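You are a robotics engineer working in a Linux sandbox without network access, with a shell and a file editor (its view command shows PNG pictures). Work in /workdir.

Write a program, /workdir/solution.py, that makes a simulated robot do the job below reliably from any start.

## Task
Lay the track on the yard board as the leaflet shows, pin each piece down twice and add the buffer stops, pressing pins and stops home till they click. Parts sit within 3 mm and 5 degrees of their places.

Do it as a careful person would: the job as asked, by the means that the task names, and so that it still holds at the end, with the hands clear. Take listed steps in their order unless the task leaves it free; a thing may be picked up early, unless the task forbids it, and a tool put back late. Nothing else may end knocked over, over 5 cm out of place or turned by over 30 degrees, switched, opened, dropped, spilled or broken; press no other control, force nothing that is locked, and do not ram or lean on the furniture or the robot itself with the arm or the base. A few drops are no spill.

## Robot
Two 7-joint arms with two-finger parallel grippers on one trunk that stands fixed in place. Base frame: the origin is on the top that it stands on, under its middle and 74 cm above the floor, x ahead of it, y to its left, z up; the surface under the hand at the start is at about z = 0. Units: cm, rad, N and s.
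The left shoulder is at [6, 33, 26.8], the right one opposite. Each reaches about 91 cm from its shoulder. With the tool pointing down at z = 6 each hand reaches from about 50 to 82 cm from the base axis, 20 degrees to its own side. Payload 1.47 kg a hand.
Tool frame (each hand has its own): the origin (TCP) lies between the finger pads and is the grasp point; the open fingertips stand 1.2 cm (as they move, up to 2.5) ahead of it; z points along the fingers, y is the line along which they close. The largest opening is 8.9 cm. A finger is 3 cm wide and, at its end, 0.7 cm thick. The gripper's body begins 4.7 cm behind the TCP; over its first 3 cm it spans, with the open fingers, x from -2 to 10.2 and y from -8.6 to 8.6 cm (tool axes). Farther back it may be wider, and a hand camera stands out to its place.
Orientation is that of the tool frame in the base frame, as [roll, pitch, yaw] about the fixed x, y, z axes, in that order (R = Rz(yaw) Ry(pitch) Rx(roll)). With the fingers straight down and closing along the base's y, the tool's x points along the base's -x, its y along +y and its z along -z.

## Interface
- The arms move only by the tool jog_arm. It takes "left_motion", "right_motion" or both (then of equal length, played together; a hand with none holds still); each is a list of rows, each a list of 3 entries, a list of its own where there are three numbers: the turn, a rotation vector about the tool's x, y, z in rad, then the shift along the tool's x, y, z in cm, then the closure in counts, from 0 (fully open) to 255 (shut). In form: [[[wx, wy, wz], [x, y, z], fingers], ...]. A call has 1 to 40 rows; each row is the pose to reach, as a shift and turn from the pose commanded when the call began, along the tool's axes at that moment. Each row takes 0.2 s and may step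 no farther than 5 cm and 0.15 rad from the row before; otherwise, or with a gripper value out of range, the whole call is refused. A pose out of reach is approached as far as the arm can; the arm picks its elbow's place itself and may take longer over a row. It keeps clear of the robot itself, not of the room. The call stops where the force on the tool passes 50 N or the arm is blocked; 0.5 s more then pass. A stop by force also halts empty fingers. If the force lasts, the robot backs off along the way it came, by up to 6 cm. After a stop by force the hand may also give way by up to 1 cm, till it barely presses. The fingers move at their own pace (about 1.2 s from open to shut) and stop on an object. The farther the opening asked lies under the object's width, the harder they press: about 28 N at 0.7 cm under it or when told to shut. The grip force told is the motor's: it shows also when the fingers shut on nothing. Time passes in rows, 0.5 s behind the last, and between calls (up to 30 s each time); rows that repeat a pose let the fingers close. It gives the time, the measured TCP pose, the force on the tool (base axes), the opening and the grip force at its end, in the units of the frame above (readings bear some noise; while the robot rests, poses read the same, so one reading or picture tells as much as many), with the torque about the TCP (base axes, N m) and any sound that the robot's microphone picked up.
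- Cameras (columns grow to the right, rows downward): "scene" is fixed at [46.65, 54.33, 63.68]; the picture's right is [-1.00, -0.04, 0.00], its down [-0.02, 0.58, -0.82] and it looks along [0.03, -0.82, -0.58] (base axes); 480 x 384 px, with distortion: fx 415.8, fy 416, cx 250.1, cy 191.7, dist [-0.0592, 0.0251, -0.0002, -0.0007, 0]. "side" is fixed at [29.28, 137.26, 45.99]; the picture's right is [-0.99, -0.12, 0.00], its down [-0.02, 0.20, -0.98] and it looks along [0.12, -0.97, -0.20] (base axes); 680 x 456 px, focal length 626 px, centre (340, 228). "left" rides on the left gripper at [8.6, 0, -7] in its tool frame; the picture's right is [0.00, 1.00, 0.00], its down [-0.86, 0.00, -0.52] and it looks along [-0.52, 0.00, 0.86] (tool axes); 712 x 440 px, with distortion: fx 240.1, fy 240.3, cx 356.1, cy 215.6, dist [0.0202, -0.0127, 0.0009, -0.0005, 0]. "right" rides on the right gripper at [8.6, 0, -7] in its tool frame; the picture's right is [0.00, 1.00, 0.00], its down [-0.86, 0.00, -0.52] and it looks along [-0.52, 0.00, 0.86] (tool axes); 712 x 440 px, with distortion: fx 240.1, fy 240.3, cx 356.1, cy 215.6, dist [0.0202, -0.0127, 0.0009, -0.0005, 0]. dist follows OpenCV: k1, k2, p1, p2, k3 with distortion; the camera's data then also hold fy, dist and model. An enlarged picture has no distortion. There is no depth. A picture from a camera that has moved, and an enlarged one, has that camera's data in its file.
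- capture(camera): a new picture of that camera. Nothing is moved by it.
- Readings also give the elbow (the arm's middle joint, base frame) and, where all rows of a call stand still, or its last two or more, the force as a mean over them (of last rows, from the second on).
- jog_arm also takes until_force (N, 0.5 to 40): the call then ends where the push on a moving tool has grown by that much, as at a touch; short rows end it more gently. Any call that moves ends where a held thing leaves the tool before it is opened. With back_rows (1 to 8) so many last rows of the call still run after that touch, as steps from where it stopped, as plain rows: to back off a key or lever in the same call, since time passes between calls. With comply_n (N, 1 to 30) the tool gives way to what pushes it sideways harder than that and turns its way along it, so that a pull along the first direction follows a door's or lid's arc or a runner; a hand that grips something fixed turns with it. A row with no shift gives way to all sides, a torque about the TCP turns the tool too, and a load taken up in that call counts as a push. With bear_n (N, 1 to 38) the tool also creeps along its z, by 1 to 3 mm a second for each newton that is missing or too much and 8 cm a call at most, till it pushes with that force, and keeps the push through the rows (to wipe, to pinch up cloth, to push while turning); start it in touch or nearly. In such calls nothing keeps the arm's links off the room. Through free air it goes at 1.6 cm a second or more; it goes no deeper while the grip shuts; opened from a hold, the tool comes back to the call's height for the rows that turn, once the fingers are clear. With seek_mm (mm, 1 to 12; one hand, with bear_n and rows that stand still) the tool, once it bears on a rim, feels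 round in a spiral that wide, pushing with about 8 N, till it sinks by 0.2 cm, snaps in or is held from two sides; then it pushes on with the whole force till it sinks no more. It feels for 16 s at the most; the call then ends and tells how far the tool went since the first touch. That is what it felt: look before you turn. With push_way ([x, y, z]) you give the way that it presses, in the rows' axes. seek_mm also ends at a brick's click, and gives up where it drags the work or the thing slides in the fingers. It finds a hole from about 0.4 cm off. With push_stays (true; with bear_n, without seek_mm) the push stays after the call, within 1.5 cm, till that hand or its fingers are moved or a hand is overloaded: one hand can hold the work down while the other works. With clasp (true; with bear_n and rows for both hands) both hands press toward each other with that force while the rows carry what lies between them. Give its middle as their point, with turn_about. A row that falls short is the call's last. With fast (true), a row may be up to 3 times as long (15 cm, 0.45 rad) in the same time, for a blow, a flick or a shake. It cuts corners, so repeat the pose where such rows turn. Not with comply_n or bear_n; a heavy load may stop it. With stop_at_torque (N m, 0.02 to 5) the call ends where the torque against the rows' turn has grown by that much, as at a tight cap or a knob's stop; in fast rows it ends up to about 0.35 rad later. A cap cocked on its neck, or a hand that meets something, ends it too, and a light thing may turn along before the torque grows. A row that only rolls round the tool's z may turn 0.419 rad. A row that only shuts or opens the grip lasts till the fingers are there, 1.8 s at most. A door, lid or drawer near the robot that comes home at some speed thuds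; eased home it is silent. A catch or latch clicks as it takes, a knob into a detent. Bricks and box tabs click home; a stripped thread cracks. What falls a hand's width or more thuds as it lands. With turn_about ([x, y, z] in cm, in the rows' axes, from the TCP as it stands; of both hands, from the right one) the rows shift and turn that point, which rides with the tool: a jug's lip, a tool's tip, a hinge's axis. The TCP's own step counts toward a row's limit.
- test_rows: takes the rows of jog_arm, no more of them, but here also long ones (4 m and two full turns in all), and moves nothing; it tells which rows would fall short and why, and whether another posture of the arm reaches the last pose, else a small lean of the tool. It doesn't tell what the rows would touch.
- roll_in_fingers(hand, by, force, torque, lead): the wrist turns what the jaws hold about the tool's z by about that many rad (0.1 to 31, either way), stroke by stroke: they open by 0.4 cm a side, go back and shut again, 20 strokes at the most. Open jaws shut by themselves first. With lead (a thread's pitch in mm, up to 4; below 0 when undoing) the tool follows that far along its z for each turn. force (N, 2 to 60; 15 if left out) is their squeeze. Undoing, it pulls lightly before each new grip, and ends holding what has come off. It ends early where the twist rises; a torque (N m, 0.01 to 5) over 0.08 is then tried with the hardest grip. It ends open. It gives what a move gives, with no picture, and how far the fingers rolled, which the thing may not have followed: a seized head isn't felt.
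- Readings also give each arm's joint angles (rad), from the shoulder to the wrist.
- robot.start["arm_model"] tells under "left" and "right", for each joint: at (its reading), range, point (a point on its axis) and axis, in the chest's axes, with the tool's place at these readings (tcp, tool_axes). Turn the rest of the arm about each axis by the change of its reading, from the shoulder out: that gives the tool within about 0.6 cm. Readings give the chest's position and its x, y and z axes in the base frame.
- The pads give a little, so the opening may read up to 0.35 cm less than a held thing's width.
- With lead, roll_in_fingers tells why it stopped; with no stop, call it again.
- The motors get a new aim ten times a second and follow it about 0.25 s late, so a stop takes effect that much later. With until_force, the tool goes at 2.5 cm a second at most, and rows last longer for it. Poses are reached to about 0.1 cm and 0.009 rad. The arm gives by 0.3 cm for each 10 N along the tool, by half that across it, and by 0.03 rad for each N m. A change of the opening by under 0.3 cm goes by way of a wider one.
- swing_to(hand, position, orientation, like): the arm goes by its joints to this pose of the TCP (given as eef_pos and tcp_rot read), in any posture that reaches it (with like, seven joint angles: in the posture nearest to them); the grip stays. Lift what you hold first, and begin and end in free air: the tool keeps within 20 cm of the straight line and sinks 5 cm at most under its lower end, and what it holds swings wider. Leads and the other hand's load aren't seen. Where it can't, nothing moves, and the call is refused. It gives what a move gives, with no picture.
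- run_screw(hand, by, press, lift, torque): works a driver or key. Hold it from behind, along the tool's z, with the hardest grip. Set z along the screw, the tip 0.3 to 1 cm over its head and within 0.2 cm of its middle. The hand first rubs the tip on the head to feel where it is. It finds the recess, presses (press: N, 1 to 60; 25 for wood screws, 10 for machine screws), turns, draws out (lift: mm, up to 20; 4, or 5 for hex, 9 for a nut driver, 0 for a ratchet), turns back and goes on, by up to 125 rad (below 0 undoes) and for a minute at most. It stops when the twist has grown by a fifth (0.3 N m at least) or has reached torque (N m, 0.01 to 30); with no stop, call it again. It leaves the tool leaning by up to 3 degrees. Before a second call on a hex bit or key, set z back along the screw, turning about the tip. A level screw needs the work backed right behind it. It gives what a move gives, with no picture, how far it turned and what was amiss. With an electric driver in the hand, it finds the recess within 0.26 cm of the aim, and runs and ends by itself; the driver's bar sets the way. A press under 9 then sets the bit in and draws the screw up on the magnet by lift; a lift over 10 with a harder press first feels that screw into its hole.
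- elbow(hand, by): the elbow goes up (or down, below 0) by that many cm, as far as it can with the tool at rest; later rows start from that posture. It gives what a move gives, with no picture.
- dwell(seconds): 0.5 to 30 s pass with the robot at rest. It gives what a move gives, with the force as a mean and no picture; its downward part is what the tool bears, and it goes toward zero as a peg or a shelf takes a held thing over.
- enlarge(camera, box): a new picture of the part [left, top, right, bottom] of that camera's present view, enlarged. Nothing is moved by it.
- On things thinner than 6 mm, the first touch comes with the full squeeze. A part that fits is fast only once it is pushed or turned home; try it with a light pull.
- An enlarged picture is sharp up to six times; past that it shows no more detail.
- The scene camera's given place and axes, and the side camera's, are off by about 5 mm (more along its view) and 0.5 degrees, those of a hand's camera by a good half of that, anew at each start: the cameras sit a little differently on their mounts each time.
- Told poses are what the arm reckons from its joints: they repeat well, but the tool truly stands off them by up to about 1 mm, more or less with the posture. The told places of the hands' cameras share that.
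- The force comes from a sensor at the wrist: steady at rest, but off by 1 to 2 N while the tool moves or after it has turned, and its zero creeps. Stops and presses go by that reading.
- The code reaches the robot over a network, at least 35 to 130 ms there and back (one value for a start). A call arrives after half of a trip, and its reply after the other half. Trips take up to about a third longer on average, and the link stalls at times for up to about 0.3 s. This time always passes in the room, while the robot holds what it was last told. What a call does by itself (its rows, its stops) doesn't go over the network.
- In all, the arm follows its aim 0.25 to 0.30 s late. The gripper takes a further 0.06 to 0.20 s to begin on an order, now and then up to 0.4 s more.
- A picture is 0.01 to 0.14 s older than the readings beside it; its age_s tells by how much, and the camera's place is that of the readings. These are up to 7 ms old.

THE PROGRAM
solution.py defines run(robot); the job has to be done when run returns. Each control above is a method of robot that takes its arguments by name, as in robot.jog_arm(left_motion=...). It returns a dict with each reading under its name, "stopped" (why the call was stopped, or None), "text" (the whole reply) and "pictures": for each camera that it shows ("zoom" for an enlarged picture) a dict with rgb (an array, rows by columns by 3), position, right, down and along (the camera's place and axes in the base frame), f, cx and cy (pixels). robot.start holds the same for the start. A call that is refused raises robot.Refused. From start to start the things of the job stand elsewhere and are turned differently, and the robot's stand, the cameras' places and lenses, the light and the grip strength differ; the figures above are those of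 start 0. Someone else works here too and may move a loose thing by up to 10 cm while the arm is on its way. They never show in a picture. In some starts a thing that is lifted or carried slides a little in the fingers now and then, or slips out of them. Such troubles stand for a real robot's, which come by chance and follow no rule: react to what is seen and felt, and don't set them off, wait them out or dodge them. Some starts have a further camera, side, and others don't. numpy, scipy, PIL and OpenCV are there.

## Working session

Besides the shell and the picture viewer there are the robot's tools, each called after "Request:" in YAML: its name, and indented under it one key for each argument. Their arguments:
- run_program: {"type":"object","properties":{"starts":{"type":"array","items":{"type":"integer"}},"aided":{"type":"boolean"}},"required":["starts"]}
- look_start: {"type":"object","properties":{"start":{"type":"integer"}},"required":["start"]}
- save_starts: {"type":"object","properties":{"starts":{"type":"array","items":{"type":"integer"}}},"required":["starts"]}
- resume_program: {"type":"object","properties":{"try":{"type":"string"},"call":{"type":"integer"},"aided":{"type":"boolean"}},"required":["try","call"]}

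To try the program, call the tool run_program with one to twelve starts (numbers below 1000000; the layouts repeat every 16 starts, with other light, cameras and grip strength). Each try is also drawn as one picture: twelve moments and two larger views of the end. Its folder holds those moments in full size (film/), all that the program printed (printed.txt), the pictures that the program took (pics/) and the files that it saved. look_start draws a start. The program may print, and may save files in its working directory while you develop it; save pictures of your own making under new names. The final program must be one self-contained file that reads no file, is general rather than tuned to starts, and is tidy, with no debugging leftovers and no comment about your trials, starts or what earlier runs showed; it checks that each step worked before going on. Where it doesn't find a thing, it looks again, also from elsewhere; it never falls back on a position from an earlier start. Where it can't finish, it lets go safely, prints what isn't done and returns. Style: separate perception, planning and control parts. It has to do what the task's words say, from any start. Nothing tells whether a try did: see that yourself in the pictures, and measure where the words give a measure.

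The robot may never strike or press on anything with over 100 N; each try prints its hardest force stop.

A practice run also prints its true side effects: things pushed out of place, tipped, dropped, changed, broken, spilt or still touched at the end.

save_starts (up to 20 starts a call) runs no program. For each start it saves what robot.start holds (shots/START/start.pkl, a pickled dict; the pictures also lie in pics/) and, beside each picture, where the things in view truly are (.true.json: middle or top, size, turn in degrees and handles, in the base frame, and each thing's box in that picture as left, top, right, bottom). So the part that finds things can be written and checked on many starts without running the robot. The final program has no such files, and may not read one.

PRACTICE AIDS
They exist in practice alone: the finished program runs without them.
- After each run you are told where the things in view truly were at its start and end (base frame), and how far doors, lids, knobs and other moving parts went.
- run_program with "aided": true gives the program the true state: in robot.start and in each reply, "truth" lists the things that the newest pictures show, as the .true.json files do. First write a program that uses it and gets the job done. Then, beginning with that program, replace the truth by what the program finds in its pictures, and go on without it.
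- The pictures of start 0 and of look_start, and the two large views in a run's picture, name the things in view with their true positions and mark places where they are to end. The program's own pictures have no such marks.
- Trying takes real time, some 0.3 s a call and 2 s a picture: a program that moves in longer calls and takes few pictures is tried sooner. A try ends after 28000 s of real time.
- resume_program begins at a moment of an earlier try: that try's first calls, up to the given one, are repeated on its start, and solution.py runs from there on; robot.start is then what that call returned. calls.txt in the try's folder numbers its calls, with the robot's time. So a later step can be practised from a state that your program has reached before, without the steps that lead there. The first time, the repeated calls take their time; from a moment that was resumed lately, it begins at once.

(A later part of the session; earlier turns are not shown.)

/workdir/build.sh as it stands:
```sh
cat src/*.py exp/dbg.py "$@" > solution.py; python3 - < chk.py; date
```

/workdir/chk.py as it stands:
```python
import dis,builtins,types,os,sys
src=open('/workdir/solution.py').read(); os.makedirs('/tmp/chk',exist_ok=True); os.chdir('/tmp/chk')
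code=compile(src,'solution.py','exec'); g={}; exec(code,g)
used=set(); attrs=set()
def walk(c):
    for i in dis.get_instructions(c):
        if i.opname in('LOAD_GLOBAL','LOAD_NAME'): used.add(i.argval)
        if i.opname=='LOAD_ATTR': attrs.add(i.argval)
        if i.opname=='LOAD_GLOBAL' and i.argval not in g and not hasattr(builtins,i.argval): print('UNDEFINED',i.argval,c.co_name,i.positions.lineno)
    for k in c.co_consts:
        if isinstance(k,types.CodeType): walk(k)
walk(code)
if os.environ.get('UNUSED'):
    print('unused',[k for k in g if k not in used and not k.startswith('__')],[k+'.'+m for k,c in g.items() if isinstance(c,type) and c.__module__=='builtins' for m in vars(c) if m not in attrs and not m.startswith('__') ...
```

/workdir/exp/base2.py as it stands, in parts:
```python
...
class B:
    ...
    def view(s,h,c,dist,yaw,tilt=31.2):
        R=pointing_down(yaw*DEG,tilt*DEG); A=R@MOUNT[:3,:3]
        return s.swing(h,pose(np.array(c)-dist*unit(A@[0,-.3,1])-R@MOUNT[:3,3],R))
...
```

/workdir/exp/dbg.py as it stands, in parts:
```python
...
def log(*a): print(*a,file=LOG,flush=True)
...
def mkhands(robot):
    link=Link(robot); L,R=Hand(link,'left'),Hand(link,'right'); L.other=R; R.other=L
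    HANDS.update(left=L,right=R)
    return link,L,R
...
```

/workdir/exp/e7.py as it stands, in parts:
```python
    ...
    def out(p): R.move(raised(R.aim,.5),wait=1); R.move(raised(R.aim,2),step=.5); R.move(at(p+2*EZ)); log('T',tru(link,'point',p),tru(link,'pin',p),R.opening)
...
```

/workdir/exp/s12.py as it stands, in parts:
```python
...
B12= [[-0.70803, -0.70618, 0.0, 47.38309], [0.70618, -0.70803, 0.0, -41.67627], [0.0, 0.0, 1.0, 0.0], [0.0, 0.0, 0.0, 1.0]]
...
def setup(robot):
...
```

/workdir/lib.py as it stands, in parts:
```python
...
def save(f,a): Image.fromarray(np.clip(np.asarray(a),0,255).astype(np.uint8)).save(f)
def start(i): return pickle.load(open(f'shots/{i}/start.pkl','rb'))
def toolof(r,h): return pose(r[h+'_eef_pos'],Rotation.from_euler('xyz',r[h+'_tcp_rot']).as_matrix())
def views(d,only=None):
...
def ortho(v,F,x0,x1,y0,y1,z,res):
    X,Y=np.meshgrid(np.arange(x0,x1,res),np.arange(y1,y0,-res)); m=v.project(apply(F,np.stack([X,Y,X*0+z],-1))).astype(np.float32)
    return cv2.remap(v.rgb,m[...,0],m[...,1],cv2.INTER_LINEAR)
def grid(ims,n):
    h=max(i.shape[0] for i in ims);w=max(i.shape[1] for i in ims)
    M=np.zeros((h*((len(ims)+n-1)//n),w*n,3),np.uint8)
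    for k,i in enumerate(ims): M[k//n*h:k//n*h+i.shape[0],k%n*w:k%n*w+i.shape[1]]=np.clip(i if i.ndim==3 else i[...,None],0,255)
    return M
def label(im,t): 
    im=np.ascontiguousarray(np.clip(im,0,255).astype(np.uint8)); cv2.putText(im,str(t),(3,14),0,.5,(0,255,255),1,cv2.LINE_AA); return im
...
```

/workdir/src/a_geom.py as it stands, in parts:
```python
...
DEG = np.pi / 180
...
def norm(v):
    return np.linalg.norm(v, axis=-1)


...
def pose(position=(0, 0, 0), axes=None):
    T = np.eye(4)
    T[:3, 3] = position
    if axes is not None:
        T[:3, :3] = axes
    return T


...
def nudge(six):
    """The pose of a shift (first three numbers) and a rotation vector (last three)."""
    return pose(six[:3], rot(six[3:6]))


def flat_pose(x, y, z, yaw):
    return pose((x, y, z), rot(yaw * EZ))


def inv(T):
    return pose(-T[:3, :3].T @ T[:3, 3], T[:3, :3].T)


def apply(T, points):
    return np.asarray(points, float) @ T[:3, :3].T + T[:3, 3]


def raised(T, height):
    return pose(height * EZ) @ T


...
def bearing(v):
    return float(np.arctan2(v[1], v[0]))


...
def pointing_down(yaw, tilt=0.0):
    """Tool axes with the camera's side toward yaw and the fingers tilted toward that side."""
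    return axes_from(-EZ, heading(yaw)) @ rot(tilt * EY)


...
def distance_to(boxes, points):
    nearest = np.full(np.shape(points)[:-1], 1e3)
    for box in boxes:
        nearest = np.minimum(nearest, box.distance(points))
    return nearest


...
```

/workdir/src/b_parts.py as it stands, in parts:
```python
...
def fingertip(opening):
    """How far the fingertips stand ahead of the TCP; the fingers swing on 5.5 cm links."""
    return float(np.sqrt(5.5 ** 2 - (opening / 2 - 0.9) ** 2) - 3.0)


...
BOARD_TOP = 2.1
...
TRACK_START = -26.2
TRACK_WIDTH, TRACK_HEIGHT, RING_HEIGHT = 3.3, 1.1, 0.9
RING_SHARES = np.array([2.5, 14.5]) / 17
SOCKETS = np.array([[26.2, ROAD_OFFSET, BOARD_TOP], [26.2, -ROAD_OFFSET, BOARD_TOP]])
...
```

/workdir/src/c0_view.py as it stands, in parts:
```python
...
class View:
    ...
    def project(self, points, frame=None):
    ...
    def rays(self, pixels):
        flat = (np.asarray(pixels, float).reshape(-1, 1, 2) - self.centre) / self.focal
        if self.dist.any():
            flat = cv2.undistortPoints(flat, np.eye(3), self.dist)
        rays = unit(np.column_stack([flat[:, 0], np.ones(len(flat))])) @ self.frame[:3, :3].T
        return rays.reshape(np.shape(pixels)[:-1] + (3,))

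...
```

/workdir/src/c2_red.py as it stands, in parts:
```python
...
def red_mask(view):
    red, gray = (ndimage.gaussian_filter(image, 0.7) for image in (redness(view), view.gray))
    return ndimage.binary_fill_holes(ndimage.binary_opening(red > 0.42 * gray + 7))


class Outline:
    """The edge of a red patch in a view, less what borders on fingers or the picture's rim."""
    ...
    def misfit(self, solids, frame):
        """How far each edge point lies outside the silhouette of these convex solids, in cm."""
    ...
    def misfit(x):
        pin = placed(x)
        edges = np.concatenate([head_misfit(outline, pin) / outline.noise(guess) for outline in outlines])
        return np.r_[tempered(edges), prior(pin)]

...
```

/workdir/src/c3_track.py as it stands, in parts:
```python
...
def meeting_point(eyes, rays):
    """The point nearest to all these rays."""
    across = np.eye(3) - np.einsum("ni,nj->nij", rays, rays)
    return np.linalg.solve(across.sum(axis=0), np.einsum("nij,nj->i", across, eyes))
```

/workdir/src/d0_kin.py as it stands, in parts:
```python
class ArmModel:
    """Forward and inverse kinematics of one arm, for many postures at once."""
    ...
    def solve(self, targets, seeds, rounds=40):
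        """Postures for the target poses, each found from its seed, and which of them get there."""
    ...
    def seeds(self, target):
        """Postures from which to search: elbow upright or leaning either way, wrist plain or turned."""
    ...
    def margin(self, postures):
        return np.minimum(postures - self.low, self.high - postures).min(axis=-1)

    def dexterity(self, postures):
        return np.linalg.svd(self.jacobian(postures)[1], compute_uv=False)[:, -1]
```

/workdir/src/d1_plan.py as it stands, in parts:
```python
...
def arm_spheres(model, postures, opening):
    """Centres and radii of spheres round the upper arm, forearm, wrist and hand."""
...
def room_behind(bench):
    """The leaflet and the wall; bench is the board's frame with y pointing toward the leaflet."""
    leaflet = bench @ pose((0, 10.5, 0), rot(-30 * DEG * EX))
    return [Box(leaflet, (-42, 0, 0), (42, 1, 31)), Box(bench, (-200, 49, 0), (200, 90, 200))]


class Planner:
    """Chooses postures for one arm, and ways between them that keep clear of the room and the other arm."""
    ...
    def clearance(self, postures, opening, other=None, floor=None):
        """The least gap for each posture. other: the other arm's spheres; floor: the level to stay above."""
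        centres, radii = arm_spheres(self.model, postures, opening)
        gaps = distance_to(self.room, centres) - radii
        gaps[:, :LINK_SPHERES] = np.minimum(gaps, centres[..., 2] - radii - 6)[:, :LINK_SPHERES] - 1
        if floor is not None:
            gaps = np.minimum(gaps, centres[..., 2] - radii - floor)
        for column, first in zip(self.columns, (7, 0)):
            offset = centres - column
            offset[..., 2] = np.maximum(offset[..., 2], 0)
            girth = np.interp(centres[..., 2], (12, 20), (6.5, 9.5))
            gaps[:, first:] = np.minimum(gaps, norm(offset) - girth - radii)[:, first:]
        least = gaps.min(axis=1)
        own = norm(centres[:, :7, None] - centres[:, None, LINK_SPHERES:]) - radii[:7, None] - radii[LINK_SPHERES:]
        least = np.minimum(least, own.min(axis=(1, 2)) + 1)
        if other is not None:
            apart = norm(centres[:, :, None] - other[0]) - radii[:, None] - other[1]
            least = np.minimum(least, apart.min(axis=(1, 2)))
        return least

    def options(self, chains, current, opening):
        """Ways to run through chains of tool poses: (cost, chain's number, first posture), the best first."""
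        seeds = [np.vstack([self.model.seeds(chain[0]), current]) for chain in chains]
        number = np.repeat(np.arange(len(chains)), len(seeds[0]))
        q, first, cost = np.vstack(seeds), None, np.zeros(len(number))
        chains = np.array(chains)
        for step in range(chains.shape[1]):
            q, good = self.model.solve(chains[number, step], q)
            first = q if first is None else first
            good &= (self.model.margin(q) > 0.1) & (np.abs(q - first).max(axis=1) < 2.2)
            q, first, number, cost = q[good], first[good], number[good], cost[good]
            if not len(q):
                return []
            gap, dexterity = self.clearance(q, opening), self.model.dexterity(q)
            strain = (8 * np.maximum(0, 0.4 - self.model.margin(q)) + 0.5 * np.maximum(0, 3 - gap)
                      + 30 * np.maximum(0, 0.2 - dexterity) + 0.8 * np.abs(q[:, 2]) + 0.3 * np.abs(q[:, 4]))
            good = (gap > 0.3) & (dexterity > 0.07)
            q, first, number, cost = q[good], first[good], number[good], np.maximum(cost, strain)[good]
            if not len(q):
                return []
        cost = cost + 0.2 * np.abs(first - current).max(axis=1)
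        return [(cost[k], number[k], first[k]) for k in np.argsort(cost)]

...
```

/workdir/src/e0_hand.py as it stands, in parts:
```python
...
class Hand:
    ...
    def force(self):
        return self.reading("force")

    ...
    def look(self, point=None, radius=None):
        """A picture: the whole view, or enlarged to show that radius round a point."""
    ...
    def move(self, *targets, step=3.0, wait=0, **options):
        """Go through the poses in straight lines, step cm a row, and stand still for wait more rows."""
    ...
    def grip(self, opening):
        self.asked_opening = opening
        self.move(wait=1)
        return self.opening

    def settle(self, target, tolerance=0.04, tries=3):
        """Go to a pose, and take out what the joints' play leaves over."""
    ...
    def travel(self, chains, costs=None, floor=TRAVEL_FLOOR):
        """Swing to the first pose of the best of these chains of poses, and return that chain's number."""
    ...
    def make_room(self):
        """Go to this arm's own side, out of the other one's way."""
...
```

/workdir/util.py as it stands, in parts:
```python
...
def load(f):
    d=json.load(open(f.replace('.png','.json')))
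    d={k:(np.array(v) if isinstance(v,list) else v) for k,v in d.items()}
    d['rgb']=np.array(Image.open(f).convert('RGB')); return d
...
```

View /workdir/v/a.png

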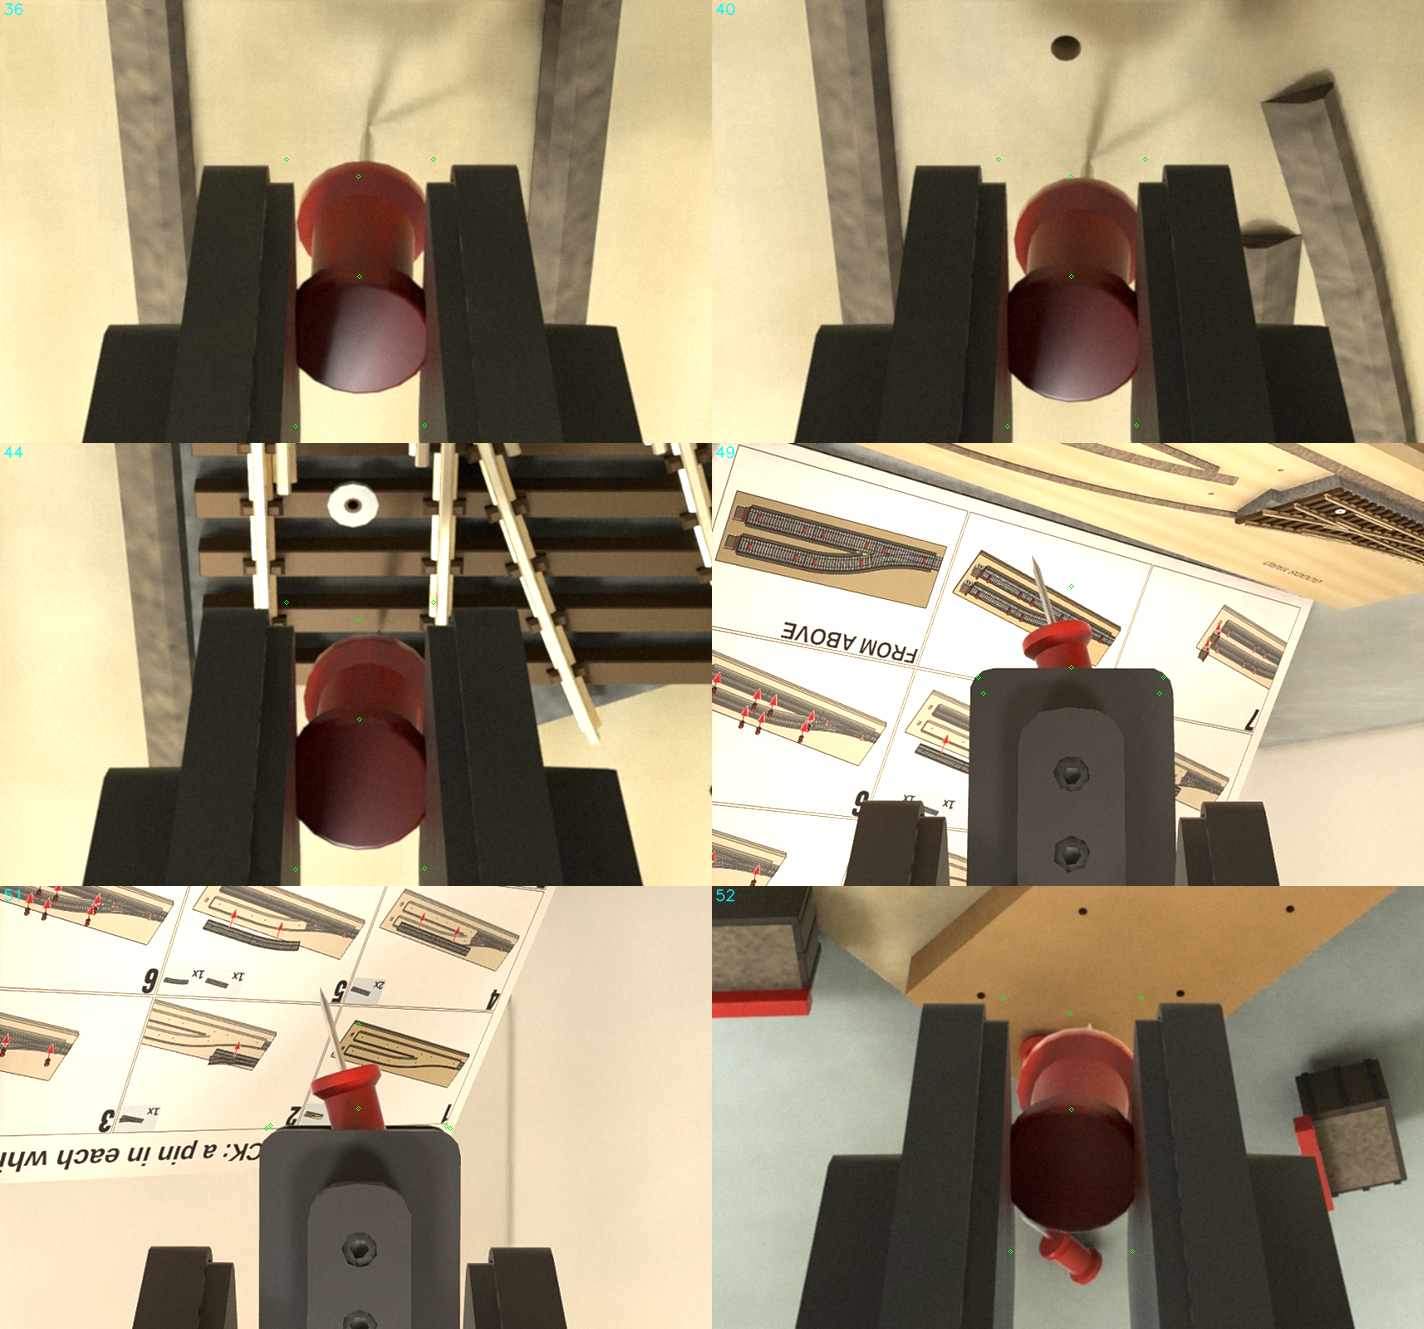

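```bash
cd /workdir && python3 - <<'E'
from lib import *
V=views('runs/016_start12')
for v in V.values():
    T=toolof(v.read,'right'); P=[t for t in v.truth if 'pin' in t['name']]
    if P:
        t=min(P,key=lambda t:norm(t['centre']-T[:3,3])); print(v.n,apply(inv(T),t['centre']).round(2),t['tilt'],v.read['right_grip_width'],end=' | ')
exec(open('exp/s12.py').read().split('S0=')[0]); B=np.array(B12)
# stop: fit beam box
W=list(views('runs/014_start12',range(36,53)).values())
O=[]
for v in W:
    m=red_mask(v); n,l,st,_=cv2.connectedComponentsWithStats(cv2.morphologyEx(m.astype(np.uint8),cv2.MORPH_CLOSE,np.ones((21,21)))); O.append(Outline(v,l==1+st[1:,4].argmax()))
C=np.array([(i,j,k) for i in(-.5,.5) for j in(-.5,.5) for k in(-.5,.5)])
c=meeting_point(np.array([o.view.eye for o in O]),np.array([o.view.rays(o.middle) for o in O]))
best=min((least_squares(lambda x:np.concatenate([o.misfit([C*x[6:]],flat_pose(*c,y)@nudge(x)) for o in O]),[0]*6+[.5,3,.5],loss='soft_l1',f_scale=.02) for y in [0]),key=lambda r:r.cost)
S=flat_pose(*c,0)@nudge(best.x); print('\n',S,best.x[6:],np.std(best.fun)); np.save('exp/stop.npy',S)
ims=[]
for v in W:
    im=label(v.rgb*1.5,v.n)
    for p in C*best.x[6:]: cv2.circle(im,tuple(int(x) for x in np.round(v.project(apply(S,p)))),2,(0,255,0),1)
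    cv2.circle(im,tuple(int(x) for x in np.round(v.project(apply(S,[1,0,0])))),3,(0,0,255),1)
    ims.append(im)
save('v/a.png',grid([ims[i] for i in(0,2,3,4,5,7)],2))
E
```

```text
3 [ 0.22 -0.05  2.54] 2 1.16 | 5 [0.19 0.   2.57] 2 1.16 | 7 [0.22 0.03 2.49] 2 1.16 | 9 [ 0.19 -0.1   2.62] 2 1.16 | 11 [ 0.17 -0.09  2.54] 2 1.16 | 13 [ 0.22 -0.05  2.6 ] 2 1.16 | 15 [ 0.25 -0.08  2.51] 2 1.16 | 17 [ 0.12 -0.04  2.55] 2 1.16 | 19 [ 0.19 -0.03  2.55] 2 1.16 | 21 [ 0.17 -0.07  2.63] 2 1.16 | 23 [ 0.13 -0.05  2.57] 2 1.16 | 25 [ 0.2  -0.09  2.51] 2 1.16 | 27 [0.21 0.03 2.58] 2 1.16 | 29 [ 0.25 -0.02  2.57] 2 1.16 | 31 [0.17 0.05 2.63] 2 1.16 | 33 [ 0.2  -0.09  3.44] 0 1.16 | 36 [0.01 0.   3.4 ] 3 1.16 | 40 [-0.08  0.07  3.37] 10 1.16 | 44 [-0.26  0.06  3.29] 16 1.16 | 49 [-0.21  0.09  3.29] 16 1.16 | 51 [-0.2   0.11  3.28] 16 1.16 | 52 [-0.2   0.11  3.28] 16 1.16 | 
 [[  0.277   0.961   0.013  26.205]
 [ -0.959   0.278  -0.051 -11.888]
 [ -0.052   0.002   0.999   2.53 ]
 [  0.      0.      0.      1.   ]] [0.458 3.179 0.587] 0.01950598075161977
```

View /workdir/v/a.png

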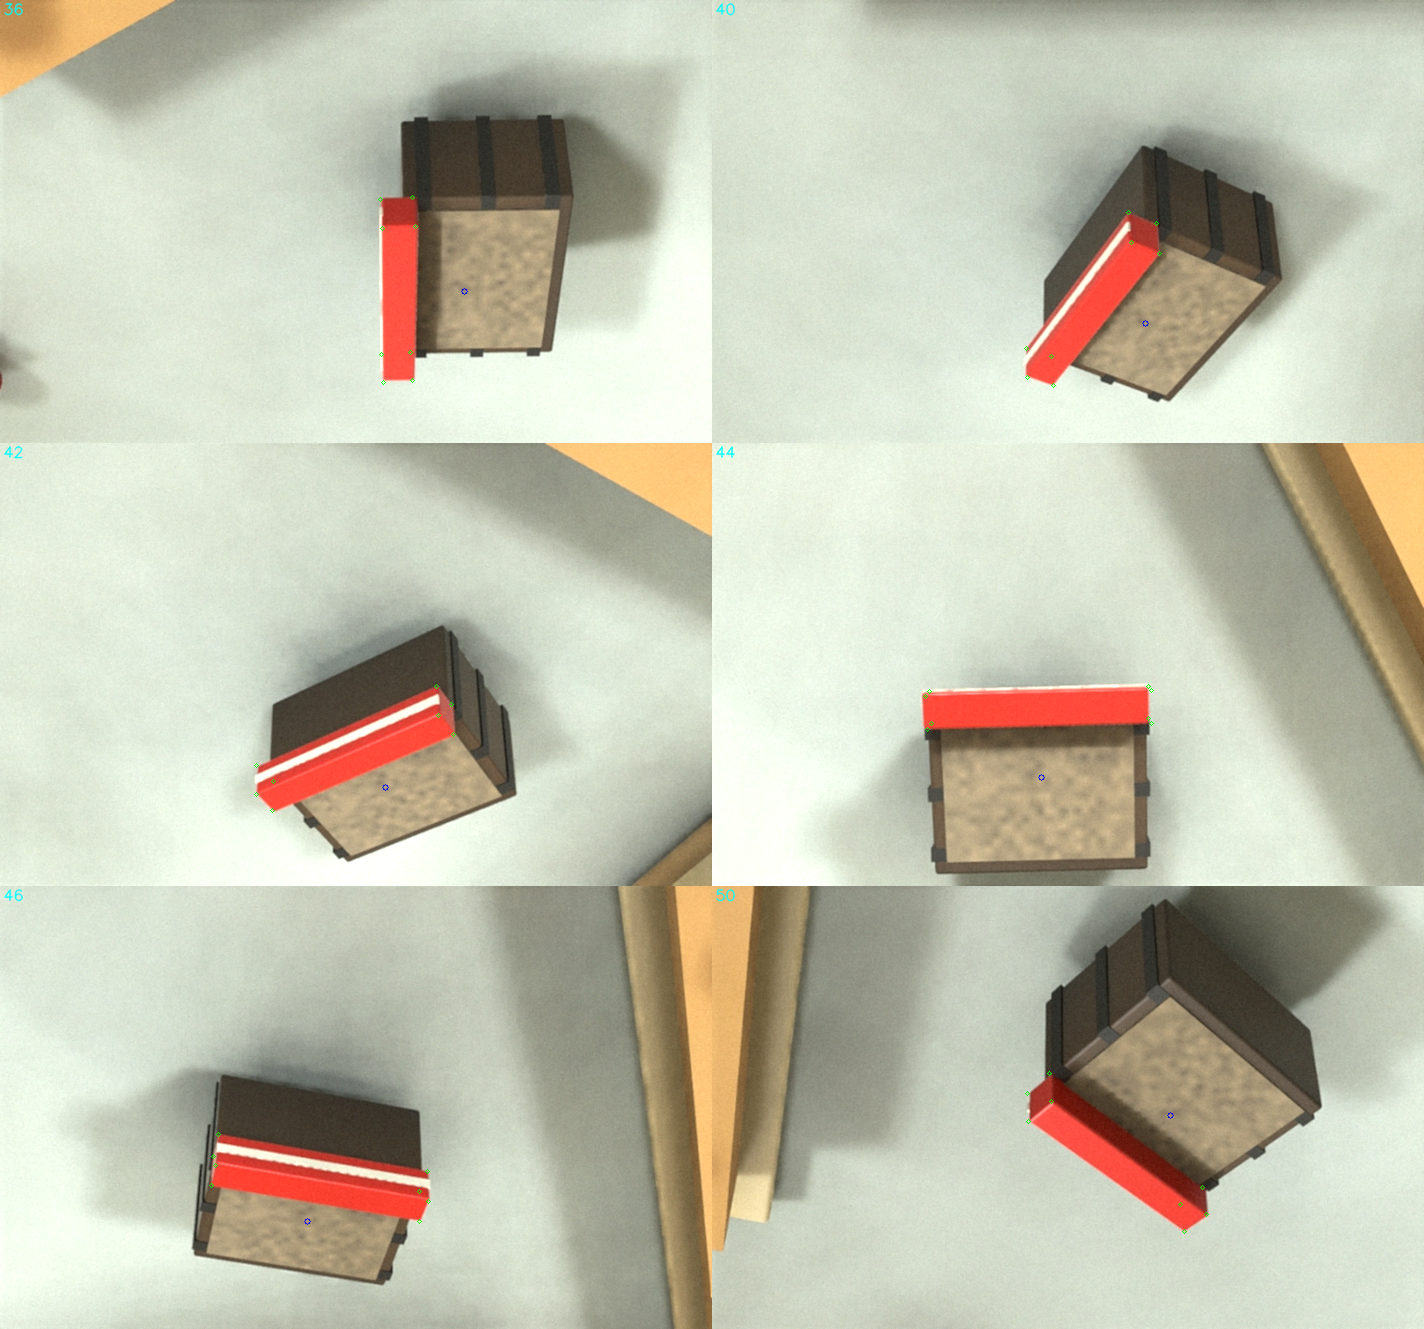

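```bash
cd /workdir && sed -i 's/3.3, 1.1, 0.9/3.3, 1.1, 0.85/' src/b_parts.py && python3 - <<'E'
from lib import *
V=views('runs/014_start12',range(30,53)); S=np.load('exp/stop.npy'); S=flat_pose(*S[:2,3],0,bearing(S[:3,0]))
def tri(*obs): return apply(inv(S),meeting_point(np.array([V[n].eye for n,_ in obs]),np.array([V[n].rays(np.array(p,float)) for n,p in obs])))
print('top back A',tri((36,(552,350)),(50,(1166-712,978-886)),(42,(349,861-443))))
print('top back B',tri((36,(572,196)),(50,(1321-712,1107-886)),(42,(516,796-443))))
print('bot back B',tri((36,(564,120)),(50,(1311-712,1030-886))))
print('bot front B',tri((36,(403,122)),(46,(419,1110-886))))
print('bot front A',tri((42,(274,704-443)),(46,(221,1075-886)),(50,(1046-712,1003-886))))
exec(open('exp/s12.py').read().split('S0=')[0]); B=np.array(B12)
W=views('runs/009_start12',[13,15]); 
ims=[ortho(v,B,21,29,-6.5,6.5,2.1,.02)*1.2 for v in (W[13],V[30],V[32])]
for im in ims:
    for y in (-3.334,3.334): cv2.rectangle(im,(int((26.2-.425-21)/.02),int((6.5-y-.725)/.02)),(int((26.2+.425-21)/.02),int((6.5-y+.725)/.02)),(0,255,0),1)
    cv2.line(im,(int((24.084-21)/.02),0),(int((24.084-21)/.02),650),(0,0,255),1)
save('v/a.png',grid(ims,3))
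E
cat > exp/e8.py <<'E'
def run(robot):
    link,L,R,B=setup(robot)
    S=flat_pose(26.205,-11.888,0,bearing([.277,-.959]))@pose([1.28,0,0])
    goal=B@pose(SOCKETS[0]); log(link.readings.get('truth') and [t for t in link.readings['truth'] if 'stop' in t['name']])
    gs=[pose([0,0,1.0+fingertip(3)],pointing_down(y)) for y in (np.pi,)]
    R.grip(5); g=gs[R.travel([[raised(S@g,6),S@g] for g in gs])]
    R.move(S@g); R.grip(0); R.move(raised(S@g,5)); R.look(apply(R.tool,[0,0,2]),3)
    R.travel([[raised(goal@g,4),goal@g]],floor=4); 
    for du,dv in ((.45,0),(-.45,0),(.3,0),(-.3,0),(.15,0),(-.15,0),(0,.3),(0,.15)):
        T=pose(B[:3,:3]@[du,dv,0])@goal@g
        R.settle(raised(T,.3),.05); R.move(raised(R.aim,-.55),step=.08,wait=2); log('T',(du,dv),(R.tool-goal@g)[:3,3]@B[:3,:3],R.force@B[:3,:3]); R.move(raised(R.aim,.7))
    R.settle(raised(goal@g,.3),.05); R.look(apply(R.tool,[0,0,2]),3); out=[]; base=R.aim
    for z in np.arange(.2,4,.2):
        r=R.move(raised(base,-z),wait=1); f=R.force
        out.append('%.2f:%.1f(%.0f,%.0f)'%((goal@g-R.tool)[2,3],f[2],*(f@B[:3,:3])[:2]))
        if f[2]>25: break
    log('T',*out,(R.tool-goal@g)[:3,3]@B[:3,:3]); R.move(raised(R.tool,0)); R.grip(5); R.move(raised(R.aim,6)); R.look(goal[:3,3],4)
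    log('T',[t for t in link.readings['truth'] if 'stop' in t['name']])
    # shoulder height
    R.grip(0)
    for p in ([5,-5.4],[5,-3.3]):
        T=pose(apply(B,[*p,BOARD_TOP+fingertip(0)]),pointing_down(-45*DEG)); R.move(raised(T,5),raised(T,.9)); R.move(raised(T,-.3),step=.05,until_force=2); log('T touch',(R.tool-T)[2,3]); R.move(raised(T,5))
E
sh build.sh exp/s12.py exp/e8.py; tail -1 runs/015_start12/calls.txt
```

```text
top back A [ 2.085 -0.165  2.575]
top back B [2.717 0.73  2.498]
bot back B [ 2.599 -0.592 -0.116]
bot front B [0.096 1.587 0.581]
bot front A [-0.102 -0.665  0.284]
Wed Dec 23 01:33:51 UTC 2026
265 275.3 s enlarge
```

View /workdir/v/a.png

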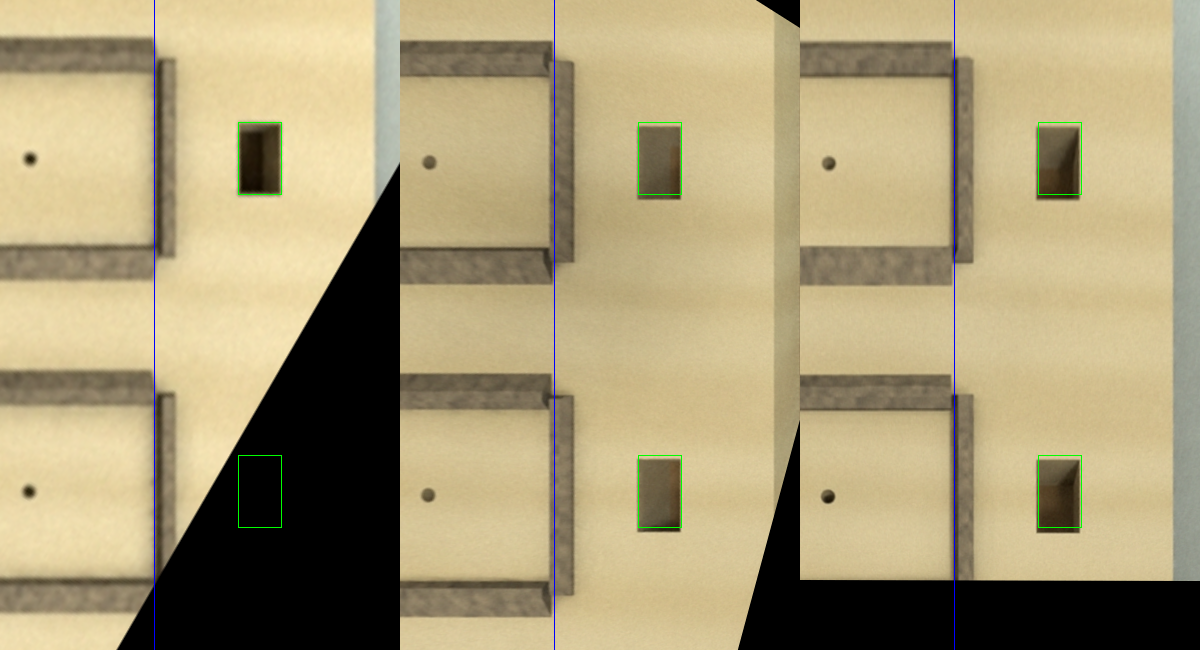

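```bash
cd /workdir && python3 - <<'E'
from lib import *
V=views('runs/014_start12',range(30,53)); S=np.load('exp/stop.npy'); S=flat_pose(*S[:2,3],0,bearing(S[:3,0]))
obs=[(36,(552,350)),(50,(454,92)),(42,(349,418)),(36,(572,196)),(50,(609,221)),(42,(516,353)),(36,(564,120)),(50,(599,144)),(50,(453,14)),(36,(403,122)),(46,(419,224)),(42,(274,261)),(46,(221,189)),(50,(334,117)),(44,(224,430)),(44,(435,424)),(40,(432,146)),(40,(333,280)),(40,(569,278)),(40,(457,401))]
C=np.array([(i,j,k) for i in(0,1) for j in(0,1) for k in(0,1)])
def f(x):
    P=apply(S,np.where(C,x[3:],x[:3])); out=[]
    for n,p in obs:
        d=V[n].project(P)-p; out+=list(d[norm(d).argmin()])
    return out
r=least_squares(f,[0.05,-1.5,.6,2.45,1.5,2.3],loss='soft_l1'); print(r.x,r.fun.round(0))
E
```

```text
[ 0.096 -1.587  0.595  2.439  1.566  2.251] [-2.  2.  3. -2. -3. -0. -0.  1. -0. -0. -2. -2. -2.  0. -2. -0. -1. -2. -1.  1. -2.  2. -2.  0. -0.  0. -1. -0.  2.  1.  1.  2. -0. -0.  0.  1.  1.  1.  0. -0.]
```

Request:
resume_program:
  try: "015_start12"
  call: 265
  aided: true

```text
start 12: the program crashed; ended at 283 s after 6 calls; force stops 0; side effects: yard stop1 is still touched; picture: runs/017_start12/film.png
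truly, at the start (base frame, cm): yard board middle [47.4, -41.7, 1.6], turned 135.0 degrees; ballasted track point middle [51.8, -20.9, 1.8], turned 135.0 degrees; ballasted straight track middle [85.4, -48.5, 1.8], turned 131.0 degrees; ballasted straight track middle [72.7, -33.8, 1.8], turned 131.0 degrees; ballasted curved track middle [67.4, -38.4, 1.8], turned 131.0 degrees; ballasted straight track middle [80.2, -53.1, 1.8], turned 131.0 degrees; push pin middle [47.6, -2.1, 0.6], turned 67.0 degrees; push pin middle [45.7, 0.1, 0.6], turned -64.0 degrees; push pin middle [49.5, -28.1, 1.2], turned 53.0 degrees; push pin middle [30.2, -4.3, 2.5], turned 18.0 degrees; push pin middle [21.1, -4.6, 0.6], turned -48.0 degrees; push pin middle [24.7, 6.1, 0.6], turned -10.0 degrees; push pin middle [48.3, -24.7, 1.2], turned -31.0 degrees; push pin middle [36.6, -13.9, 2.5], turned -117.0 degrees; push pin middle [39.1, -0.5, 1.5], turned 135.0 degrees; push pin middle [39.9, -3.4, 1.2], turned -11.0 degrees
truly, at the end (base frame, cm): yard board middle [47.4, -41.7, 1.6], turned 135.0 degrees; ballasted track point middle [61.1, -52.9, 2.6], turned 135.0 degrees; ballasted straight track middle [85.4, -48.5, 1.8], turned 131.0 degrees; ballasted straight track middle [72.7, -33.8, 1.8], turned 131.0 degrees; ballasted curved track middle [67.4, -38.4, 1.8], turned 131.0 degrees; ballasted straight track middle [80.2, -53.1, 1.8], turned 131.0 degrees; push pin middle [47.6, -2.1, 0.6], turned 67.0 degrees; push pin middle [45.7, 0.1, 0.6], turned -64.0 degrees; push pin middle [49.5, -28.1, 1.2], turned 53.0 degrees; push pin middle [30.2, -4.3, 2.5], turned 18.0 degrees; push pin middle [21.1, -4.6, 0.6], turned -48.0 degrees; push pin middle [66.6, -56.1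, 3.1], turned 59.0 degrees; push pin middle [48.3, -24.7, 1.2], turned -31.0 degrees; push pin middle [36.6, -13.9, 2.5], turned -117.0 degrees; push pin middle [39.1, -0.5, 1.5], turned 135.0 degrees; push pin middle [39.9, -3.4, 1.2], turned -11.0 degrees
Traceback (most recent call last):
  File "solution.py", line 970, in run
    R.travel([[raised(goal@g,4),goal@g]],floor=4);
    ~~~~~~~~^^^^^^^^^^^^^^^^^^^^^^^^^^^^^^^^^^^^^
  File "solution.py", line 865, in travel
    options = self.choose(chains, costs)
  File "solution.py", line 859, in choose
    raise Trouble(f"the {self.side} arm has no posture for that")
<run_path>.Trouble: the right arm has no posture for that
```

```bash
cd /workdir && grep -e '^T' -e "\['" -e skip runs/017_start12/log.txt | cut -c1-700; sed -n 3,9p runs/017_start12/log.txt | cut -c1-150; ./show 017 0 999 .7
```

```text
# 2 swing r t 279.4 [26.53, -13.11, 9.43] F [0.4, -2.6, -1.1] w 5.0 0.2   
# 3 jog_a r t 280.6 [26.58, -13.09, 3.44] F [0.1, -2.4, -0.8] w 5.0 0.0   
# 4 jog_a r t 282.2 [26.58, -13.08, 3.46] F [0.2, -2.4, -0.8] w 3.2 27.7   
# 5 jog_a r t 283.3 [26.55, -13.17, 8.51] F [0.2, -2.3, -0.9] w 3.2 27.7   
# 6 enlarge right [258, 211, 456, 333]
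```

View /workdir/v/a.png

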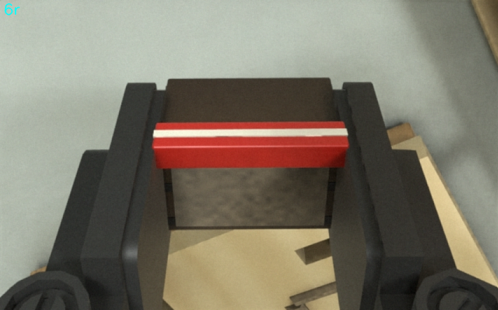

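```bash
cd /workdir && python3 - <<'E'
from lib import *
m=ArmModel(start(12),'right'); print(m.low,m.high)
for c,yaw in (((47.4,-41.7),135),((36.8,-31.1),135),((43.9,-31.1),135),((47,-41.6),-43)):
  B=flat_pose(*c,0,yaw*DEG); P=Planner(m); P.room+=room_behind(flat_pose(*c,0,135*DEG))
  for p in ([26.2,3.33,5],[21.6,3.33,5.7],[9.8,3.33,5.7],[-23.7,-3.3,5.7]):
    out=[]
    for y in (-45,135,45,225):
        T=pose(apply(B,p),pointing_down(y*DEG)); q,ok=m.solve(T,m.seeds(T)); q=q[ok]
        if not len(q): out.append('none'); continue
        k=P.clearance(q,3.2).argmax(); q=q[k:k+1]; cs,r=arm_spheres(m,q,3.2); d=distance_to(P.room,cs)-r
        out.append('%d: gap %.1f room %.1f(%d) mar %.2f dex %.2f'%(y,P.clearance(q,3.2)[0],d.min(),d.argmin(),m.margin(q)[0],m.dexterity(q)[0]))
    print(c,p[0],' | '.join(out))
E
```

```text
[-3.054 -2.025 -3.054 -0.052 -3.054 -1.658 -3.054] [3.054 2.059 3.054 3.159 3.054 3.107 3.054]
(47.4, -41.7) 26.2 -45: gap -0.1 room 2.4(0) mar 0.12 dex 0.26 | 135: gap -0.9 room 1.7(3) mar 0.09 dex 0.26 | 45: gap -0.6 room 0.4(3) mar 0.10 dex 0.25 | 225: gap 0.4 room 1.4(0) mar 0.14 dex 0.27
(47.4, -41.7) 21.6 -45: gap 2.0 room 3.5(0) mar 0.19 dex 0.28 | 135: gap 1.4 room 2.8(3) mar 0.17 dex 0.29 | 45: gap 1.0 room 4.5(0) mar 0.15 dex 0.30 | 225: gap 1.6 room 2.7(10) mar 0.17 dex 0.28
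(47.4, -41.7) 9.8 -45: gap 5.1 room 5.1(22) mar 0.39 dex 0.26 | 135: gap 5.1 room 5.1(17) mar 0.40 dex 0.24 | 45: gap 5.8 room 6.8(0) mar 0.40 dex 0.23 | 225: gap 2.7 room 2.7(10) mar 0.40 dex 0.21
(47.4, -41.7) -23.7 -45: gap 6.4 room 7.4(0) mar 1.07 dex 0.29 | 135: gap 5.2 room 6.2(0) mar 0.14 dex 0.28 | 45: gap 6.7 room 7.7(0) mar 0.97 dex 0.29 | 225: gap 6.2 room 7.2(0) mar 1.11 dex 0.28
(36.8, -31.1) 26.2 -45: gap -2.2 room 1.0(3) mar 0.05 dex 0.24 | 135: gap -1.2 room 1.3(0) mar 0.08 dex 0.24 | 45: gap -1.8 room 0.1(3) mar 0.06 dex 0.24 | 225: gap -1.3 room -0.3(0) mar 0.10 dex 0.26
(36.8, -31.1) 21.6 -45: gap -1.8 room 0.2(2) mar 0.06 dex 0.24 | 135: gap -1.8 room 1.4(0) mar 0.06 dex 0.24 | 45: gap -2.6 room 0.5(2) mar 0.03 dex 0.23 | 225: gap -1.5 room 0.4(0) mar 0.07 dex 0.25
(36.8, -31.1) 9.8 -45: gap 0.5 room 2.0(0) mar 0.14 dex 0.27 | 135: gap -0.2 room 1.1(3) mar 0.11 dex 0.27 | 45: gap -0.5 room 3.8(0) mar 0.11 dex 0.28 | 225: gap 0.1 room 2.7(10) mar 0.13 dex 0.27
(36.8, -31.1) -23.7 -45: gap 7.0 room 8.0(0) mar 1.12 dex 0.39 | 135: gap 6.7 room 7.7(0) mar 0.20 dex 0.39 | 45: gap 7.4 room 8.4(0) mar 1.14 dex 0.38 | 225: gap 6.9 room 7.9(0) mar 1.12 dex 0.39
(43.9, -31.1) 26.2 -45: gap 2.1 room 3.1(2) mar 0.22 dex 0.28 | 135: gap 3.0 room 4.2(2) mar 0.22 dex 0.28 | 45: gap 1.9 room 3.7(2) mar 0.19 dex 0.28 | 225: gap 2.3 room 2.3(10) mar 0.20 dex 0.27
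(43.9, -31.1) 21.6 -45: gap 3.2 room 4.7(0) mar 0.23 dex 0.29 | 135: gap 1.6 room 2.7(2) mar 0.18 dex 0.31 | 45: gap 2.1 room 5.3(2) mar 0.19 dex 0.29 | 225: gap 2.7 room 2.7(10) mar 0.21 dex 0.29
(43.9, -31.1) 9.8 -45: gap 5.1 room 5.1(22) mar 0.31 dex 0.26 | 135: gap 5.1 room 5.1(17) mar 0.30 dex 0.30 | 45: gap 5.4 room 6.7(2) mar 0.30 dex 0.27 | 225: gap 2.7 room 2.7(10) mar 0.32 dex 0.25
(43.9, -31.1) -23.7 -45: gap 3.9 room 4.9(0) mar 1.33 dex 0.35 | 135: gap 3.9 room 4.9(0) mar 0.21 dex 0.36 | 45: gap 3.9 room 4.9(0) mar 1.37 dex 0.35 | 225: gap 3.9 room 4.9(0) mar 1.27 dex 0.35
(47, -41.6) 26.2 -45: gap 6.2 room 7.2(0) mar 0.98 dex 0.25 | 135: gap 4.9 room 5.9(0) mar 0.16 dex 0.25 | 45: gap 6.4 room 7.4(0) mar 0.89 dex 0.26 | 225: gap 5.9 room 6.9(0) mar 1.02 dex 0.25
(47, -41.6) 21.6 -45: gap 6.9 room 7.9(0) mar 1.15 dex 0.31 | 135: gap 5.8 room 6.8(0) mar 0.15 dex 0.31 | 45: gap 7.4 room 8.4(0) mar 1.04 dex 0.32 | 225: gap 6.7 room 7.7(0) mar 1.19 dex 0.31
(47, -41.6) 9.8 -45: gap 7.1 room 8.1(0) mar 1.14 dex 0.39 | 135: gap 6.8 room 7.8(0) mar 0.20 dex 0.39 | 45: gap 7.6 room 8.6(0) mar 1.16 dex 0.38 | 225: gap 7.1 room 8.1(0) mar 1.14 dex 0.39
(47, -41.6) -23.7 -45: gap 0.1 room 2.3(0) mar 0.12 dex 0.26 | 135: gap -0.8 room 0.2(3) mar 0.10 dex 0.27 | 45: gap -0.9 room 3.6(0) mar 0.09 dex 0.27 | 225: gap 0.4 room 1.4(0) mar 0.15 dex 0.28
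```

```bash
cd /workdir && python3 - <<'E'
from lib import *
m=ArmModel(start(12),'right')
B=flat_pose(36.8,-31.1,0,135*DEG); P=Planner(m); P.room+=room_behind(B)
for z in (5,9,14):
 for y in (-45,135):
  T=pose(apply(B,[26.2,3.33,z]),pointing_down(y*DEG)); q,ok=m.solve(T,m.seeds(T)); q=q[ok]
  for k in np.argsort(np.abs(q[:,2]))[:1]:
    cs,r=arm_spheres(m,q[k:k+1],3.2); cs=cs[0]
    o=cs-m.shoulder; o[:,2]=np.maximum(o[:,2],0); col=norm(o)-np.interp(cs[:,2],(12,20),(6.5,9.5))-r
    own=norm(cs[:7,None]-cs[None,10:])-r[:7,None]-r[10:]
    print(z,y,q[k],'col',col[7:].min().round(1),col[7:].argmin()+7,'own',own.min().round(1),np.unravel_index(own.argmin(),own.shape),'room',(distance_to(P.room,cs)-r)[:4])
print(cs[:10])
E
```

```text
5 -45 [ 1.2   -0.617 -0.221  3.158 -0.228  0.6    1.994] col -3.6 8 own 11.2 (np.int64(6), np.int64(6)) room [4.959 7.744 4.867 5.654]
5 135 [ 1.174 -0.614 -0.179  3.159 -0.181  0.598 -1.178] col -3.6 8 own 11.1 (np.int64(6), np.int64(6)) room [4.997 7.659 4.754 5.514]
9 -45 [ 1.064 -0.813  0.009  3.114  0.008  0.839  1.85 ] col -2.3 8 own 11.7 (np.int64(6), np.int64(6)) room [ 4.467  4.034 -0.08  -0.124]
9 135 [ 1.033 -0.813  0.052  3.114  0.052  0.842 -1.323] col -2.3 8 own 11.6 (np.int64(6), np.int64(6)) room [ 4.504  3.896 -0.264 -0.338]
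14 -45 [ 1.051 -0.952  0.021  3.017  0.019  1.076  1.84 ] col 0.6 8 own 11.8 (np.int64(6), np.int64(6)) room [ 3.955  2.102 -2.656 -3.248]
14 135 [ 1.039 -0.952  0.033  3.016  0.031  1.078 -1.313] col 0.6 8 own 11.8 (np.int64(6), np.int64(6)) room [ 3.978  2.053 -2.72  -3.316]
[[  0.575 -42.277  34.442]
 [ -3.051 -48.45   39.543]
 [ -6.072 -53.594  43.795]
 [ -4.678 -50.881  48.065]
 [  0.614 -41.305  50.988]
 [  3.712 -35.976  47.671]
 [  6.368 -31.408  44.828]
 [  9.023 -26.84   41.985]
 [ 12.121 -21.511  38.668]
 [ 15.935 -14.939  38.667]]
```

```bash
cd /workdir && python3 - <<'E'
s=open('src/d1_plan.py').read()
s=s.replace("zip(self.columns, (7, 0))","zip(self.columns, (9, 0))").replace("self.model.margin(q) > 0.1)","self.model.margin(q) > 0.03) & (np.abs(q[:, 6]) < self.model.high[6] - 0.12)")
open('src/d1_plan.py','w').write(s)
E
cat > exp/e9.py <<'E'
def run(robot):
    link,L,R=mkhands(robot)
    t=[t for t in robot.start['truth'] if t['name']=='yard board'][0]
    B=flat_pose(*t['centre'][:2],0,135*DEG)
    for h in (L,R): h.planner.room+=room_behind(B)
    L.make_room(); R.grip(3.2)
    for p in ([26.2,3.33,4.9],[21.6,3.33,5.7],[26.2,-3.33,4.9]):
        for y in (-45,135):
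            T=pose(apply(B,p),pointing_down(y*DEG))
            try:
                R.travel([[raised(T,4),T]],floor=4); q0=R.posture; R.move(T); e=(R.tool-T)[:3,3]; q1=R.posture
                for k in range(3): R.move(raised(T,.5),wait=3)
                R.move(raised(T,4)); log('T',p,y,e,q0,q1,R.posture,R.planner.clearance(R.posture,3.2))
            except Trouble as e: log('T',p,y,e)
E
sh build.sh exp/e9.py
```

```text
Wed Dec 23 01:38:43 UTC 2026
```

Request:
run_program:
  starts: [1]
  aided: true

```text
start 1: the program ran to its end; ended at 34 s after 21 calls; force stops 0; side effects: none; picture: runs/018_start1/film.png
truly, at the start (base frame, cm): yard board middle [36.8, -31.1, 1.6], turned 135.0 degrees; ballasted track point middle [41.2, -10.3, 1.8], turned 135.0 degrees; ballasted straight track middle [74.7, -36.7, 1.8], turned 132.0 degrees; ballasted straight track middle [61.6, -22.4, 1.8], turned 132.0 degrees; ballasted curved track middle [56.4, -27.1, 1.8], turned 132.0 degrees; ballasted straight track middle [69.5, -41.4, 1.8], turned 132.0 degrees; push pin middle [37.8, -14.7, 1.2], turned 155.0 degrees; push pin middle [19.9, 14.6, 0.6], turned 79.0 degrees; push pin middle [49.1, -6.3, 0.6], turned -122.0 degrees; push pin middle [16.0, 11.5, 0.6], turned 109.0 degrees; push pin middle [44.8, -2.2, 0.6], turned -121.0 degrees; push pin middle [24.5, 14.4, 1.2], turned -38.0 degrees; push pin middle [19.4, 18.9, 0.6], turned 164.0 degrees; push pin middle [42.0, 1.7, 1.6], turned 152.0 degrees; push pin middle [10.1, 0.7, 0.6], turned -156.0 degrees; push pin middle [44.1, 0.9, 0.6], turned 167.0 degrees
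truly, at the end (base frame, cm): yard board middle [36.8, -31.1, 1.6], turned 135.0 degrees; ballasted track point middle [41.2, -10.3, 1.8], turned 135.0 degrees; ballasted straight track middle [74.7, -36.7, 1.8], turned 132.0 degrees; ballasted straight track middle [61.6, -22.4, 1.8], turned 132.0 degrees; ballasted curved track middle [56.4, -27.1, 1.8], turned 132.0 degrees; ballasted straight track middle [69.5, -41.4, 1.8], turned 132.0 degrees; push pin middle [37.8, -14.7, 1.2], turned 155.0 degrees; push pin middle [19.9, 14.6, 0.6], turned 79.0 degrees; push pin middle [49.1, -6.3, 0.6], turned -122.0 degrees; push pin middle [16.0, 11.5, 0.6], turned 109.0 degrees; push pin middle [44.8, -2.2, 0.6], turned -121.0 degrees; push pin middle [24.5, 14.4, 1.2], turned -38.0 degrees; push pin middle [19.4, 18.9, 0.6], turned 164.0 degrees; push pin middle [42.0, 1.7, 1.6], turned 152.0 degrees; push pin middle [10.1, 0.7, 0.6], turned -156.0 degrees; push pin middle [44.1, 0.9, 0.6], turned 167.0 degrees
```

```bash
cd /workdir && grep -e '^T' -e "\['" runs/018_start1/log.txt | cut -c1-300; sh build.sh exp/s12.py exp/e8.py
```

```text
T [26.2, 3.33, 4.9] -45 the right arm has no posture for that
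T [26.2, 3.33, 4.9] 135 [ 0.01 -0.06 -0.03] [ 1.54 -0.93 -0.65  3.09 -0.63  0.97 -0.85] [ 1.53 -0.7  -0.74  3.12 -0.72  0.71 -0.84] [ 1.54 -0.93 -0.65  3.09 -0.63  0.97 -0.86] [1.69]
T [21.6, 3.33, 5.7] -45 the right arm has no posture for that
T [21.6, 3.33, 5.7] 135 the right arm has no posture for that
T [26.2, -3.33, 4.9] -45 [-0.02 -0.02 -0.04] [ 0.95 -0.45  0.05  2.92  0.04  0.67  1.76] [ 0.94 -0.28  0.07  2.95  0.04  0.48  1.76] [ 0.94 -0.45  0.07  2.92  0.04  0.67  1.75] [4.64]
T [26.2, -3.33, 4.9] 135 [-0.03 -0.03  0.02] [ 0.99 -0.45  0.01  2.92  0.01  0.67 -1.36] [ 0.99 -0.29  0.01  2.95  0.01  0.48 -1.36] [ 0.99 -0.46  0.01  2.92  0.01  0.67 -1.36] [4.62]
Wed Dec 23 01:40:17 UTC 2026
```

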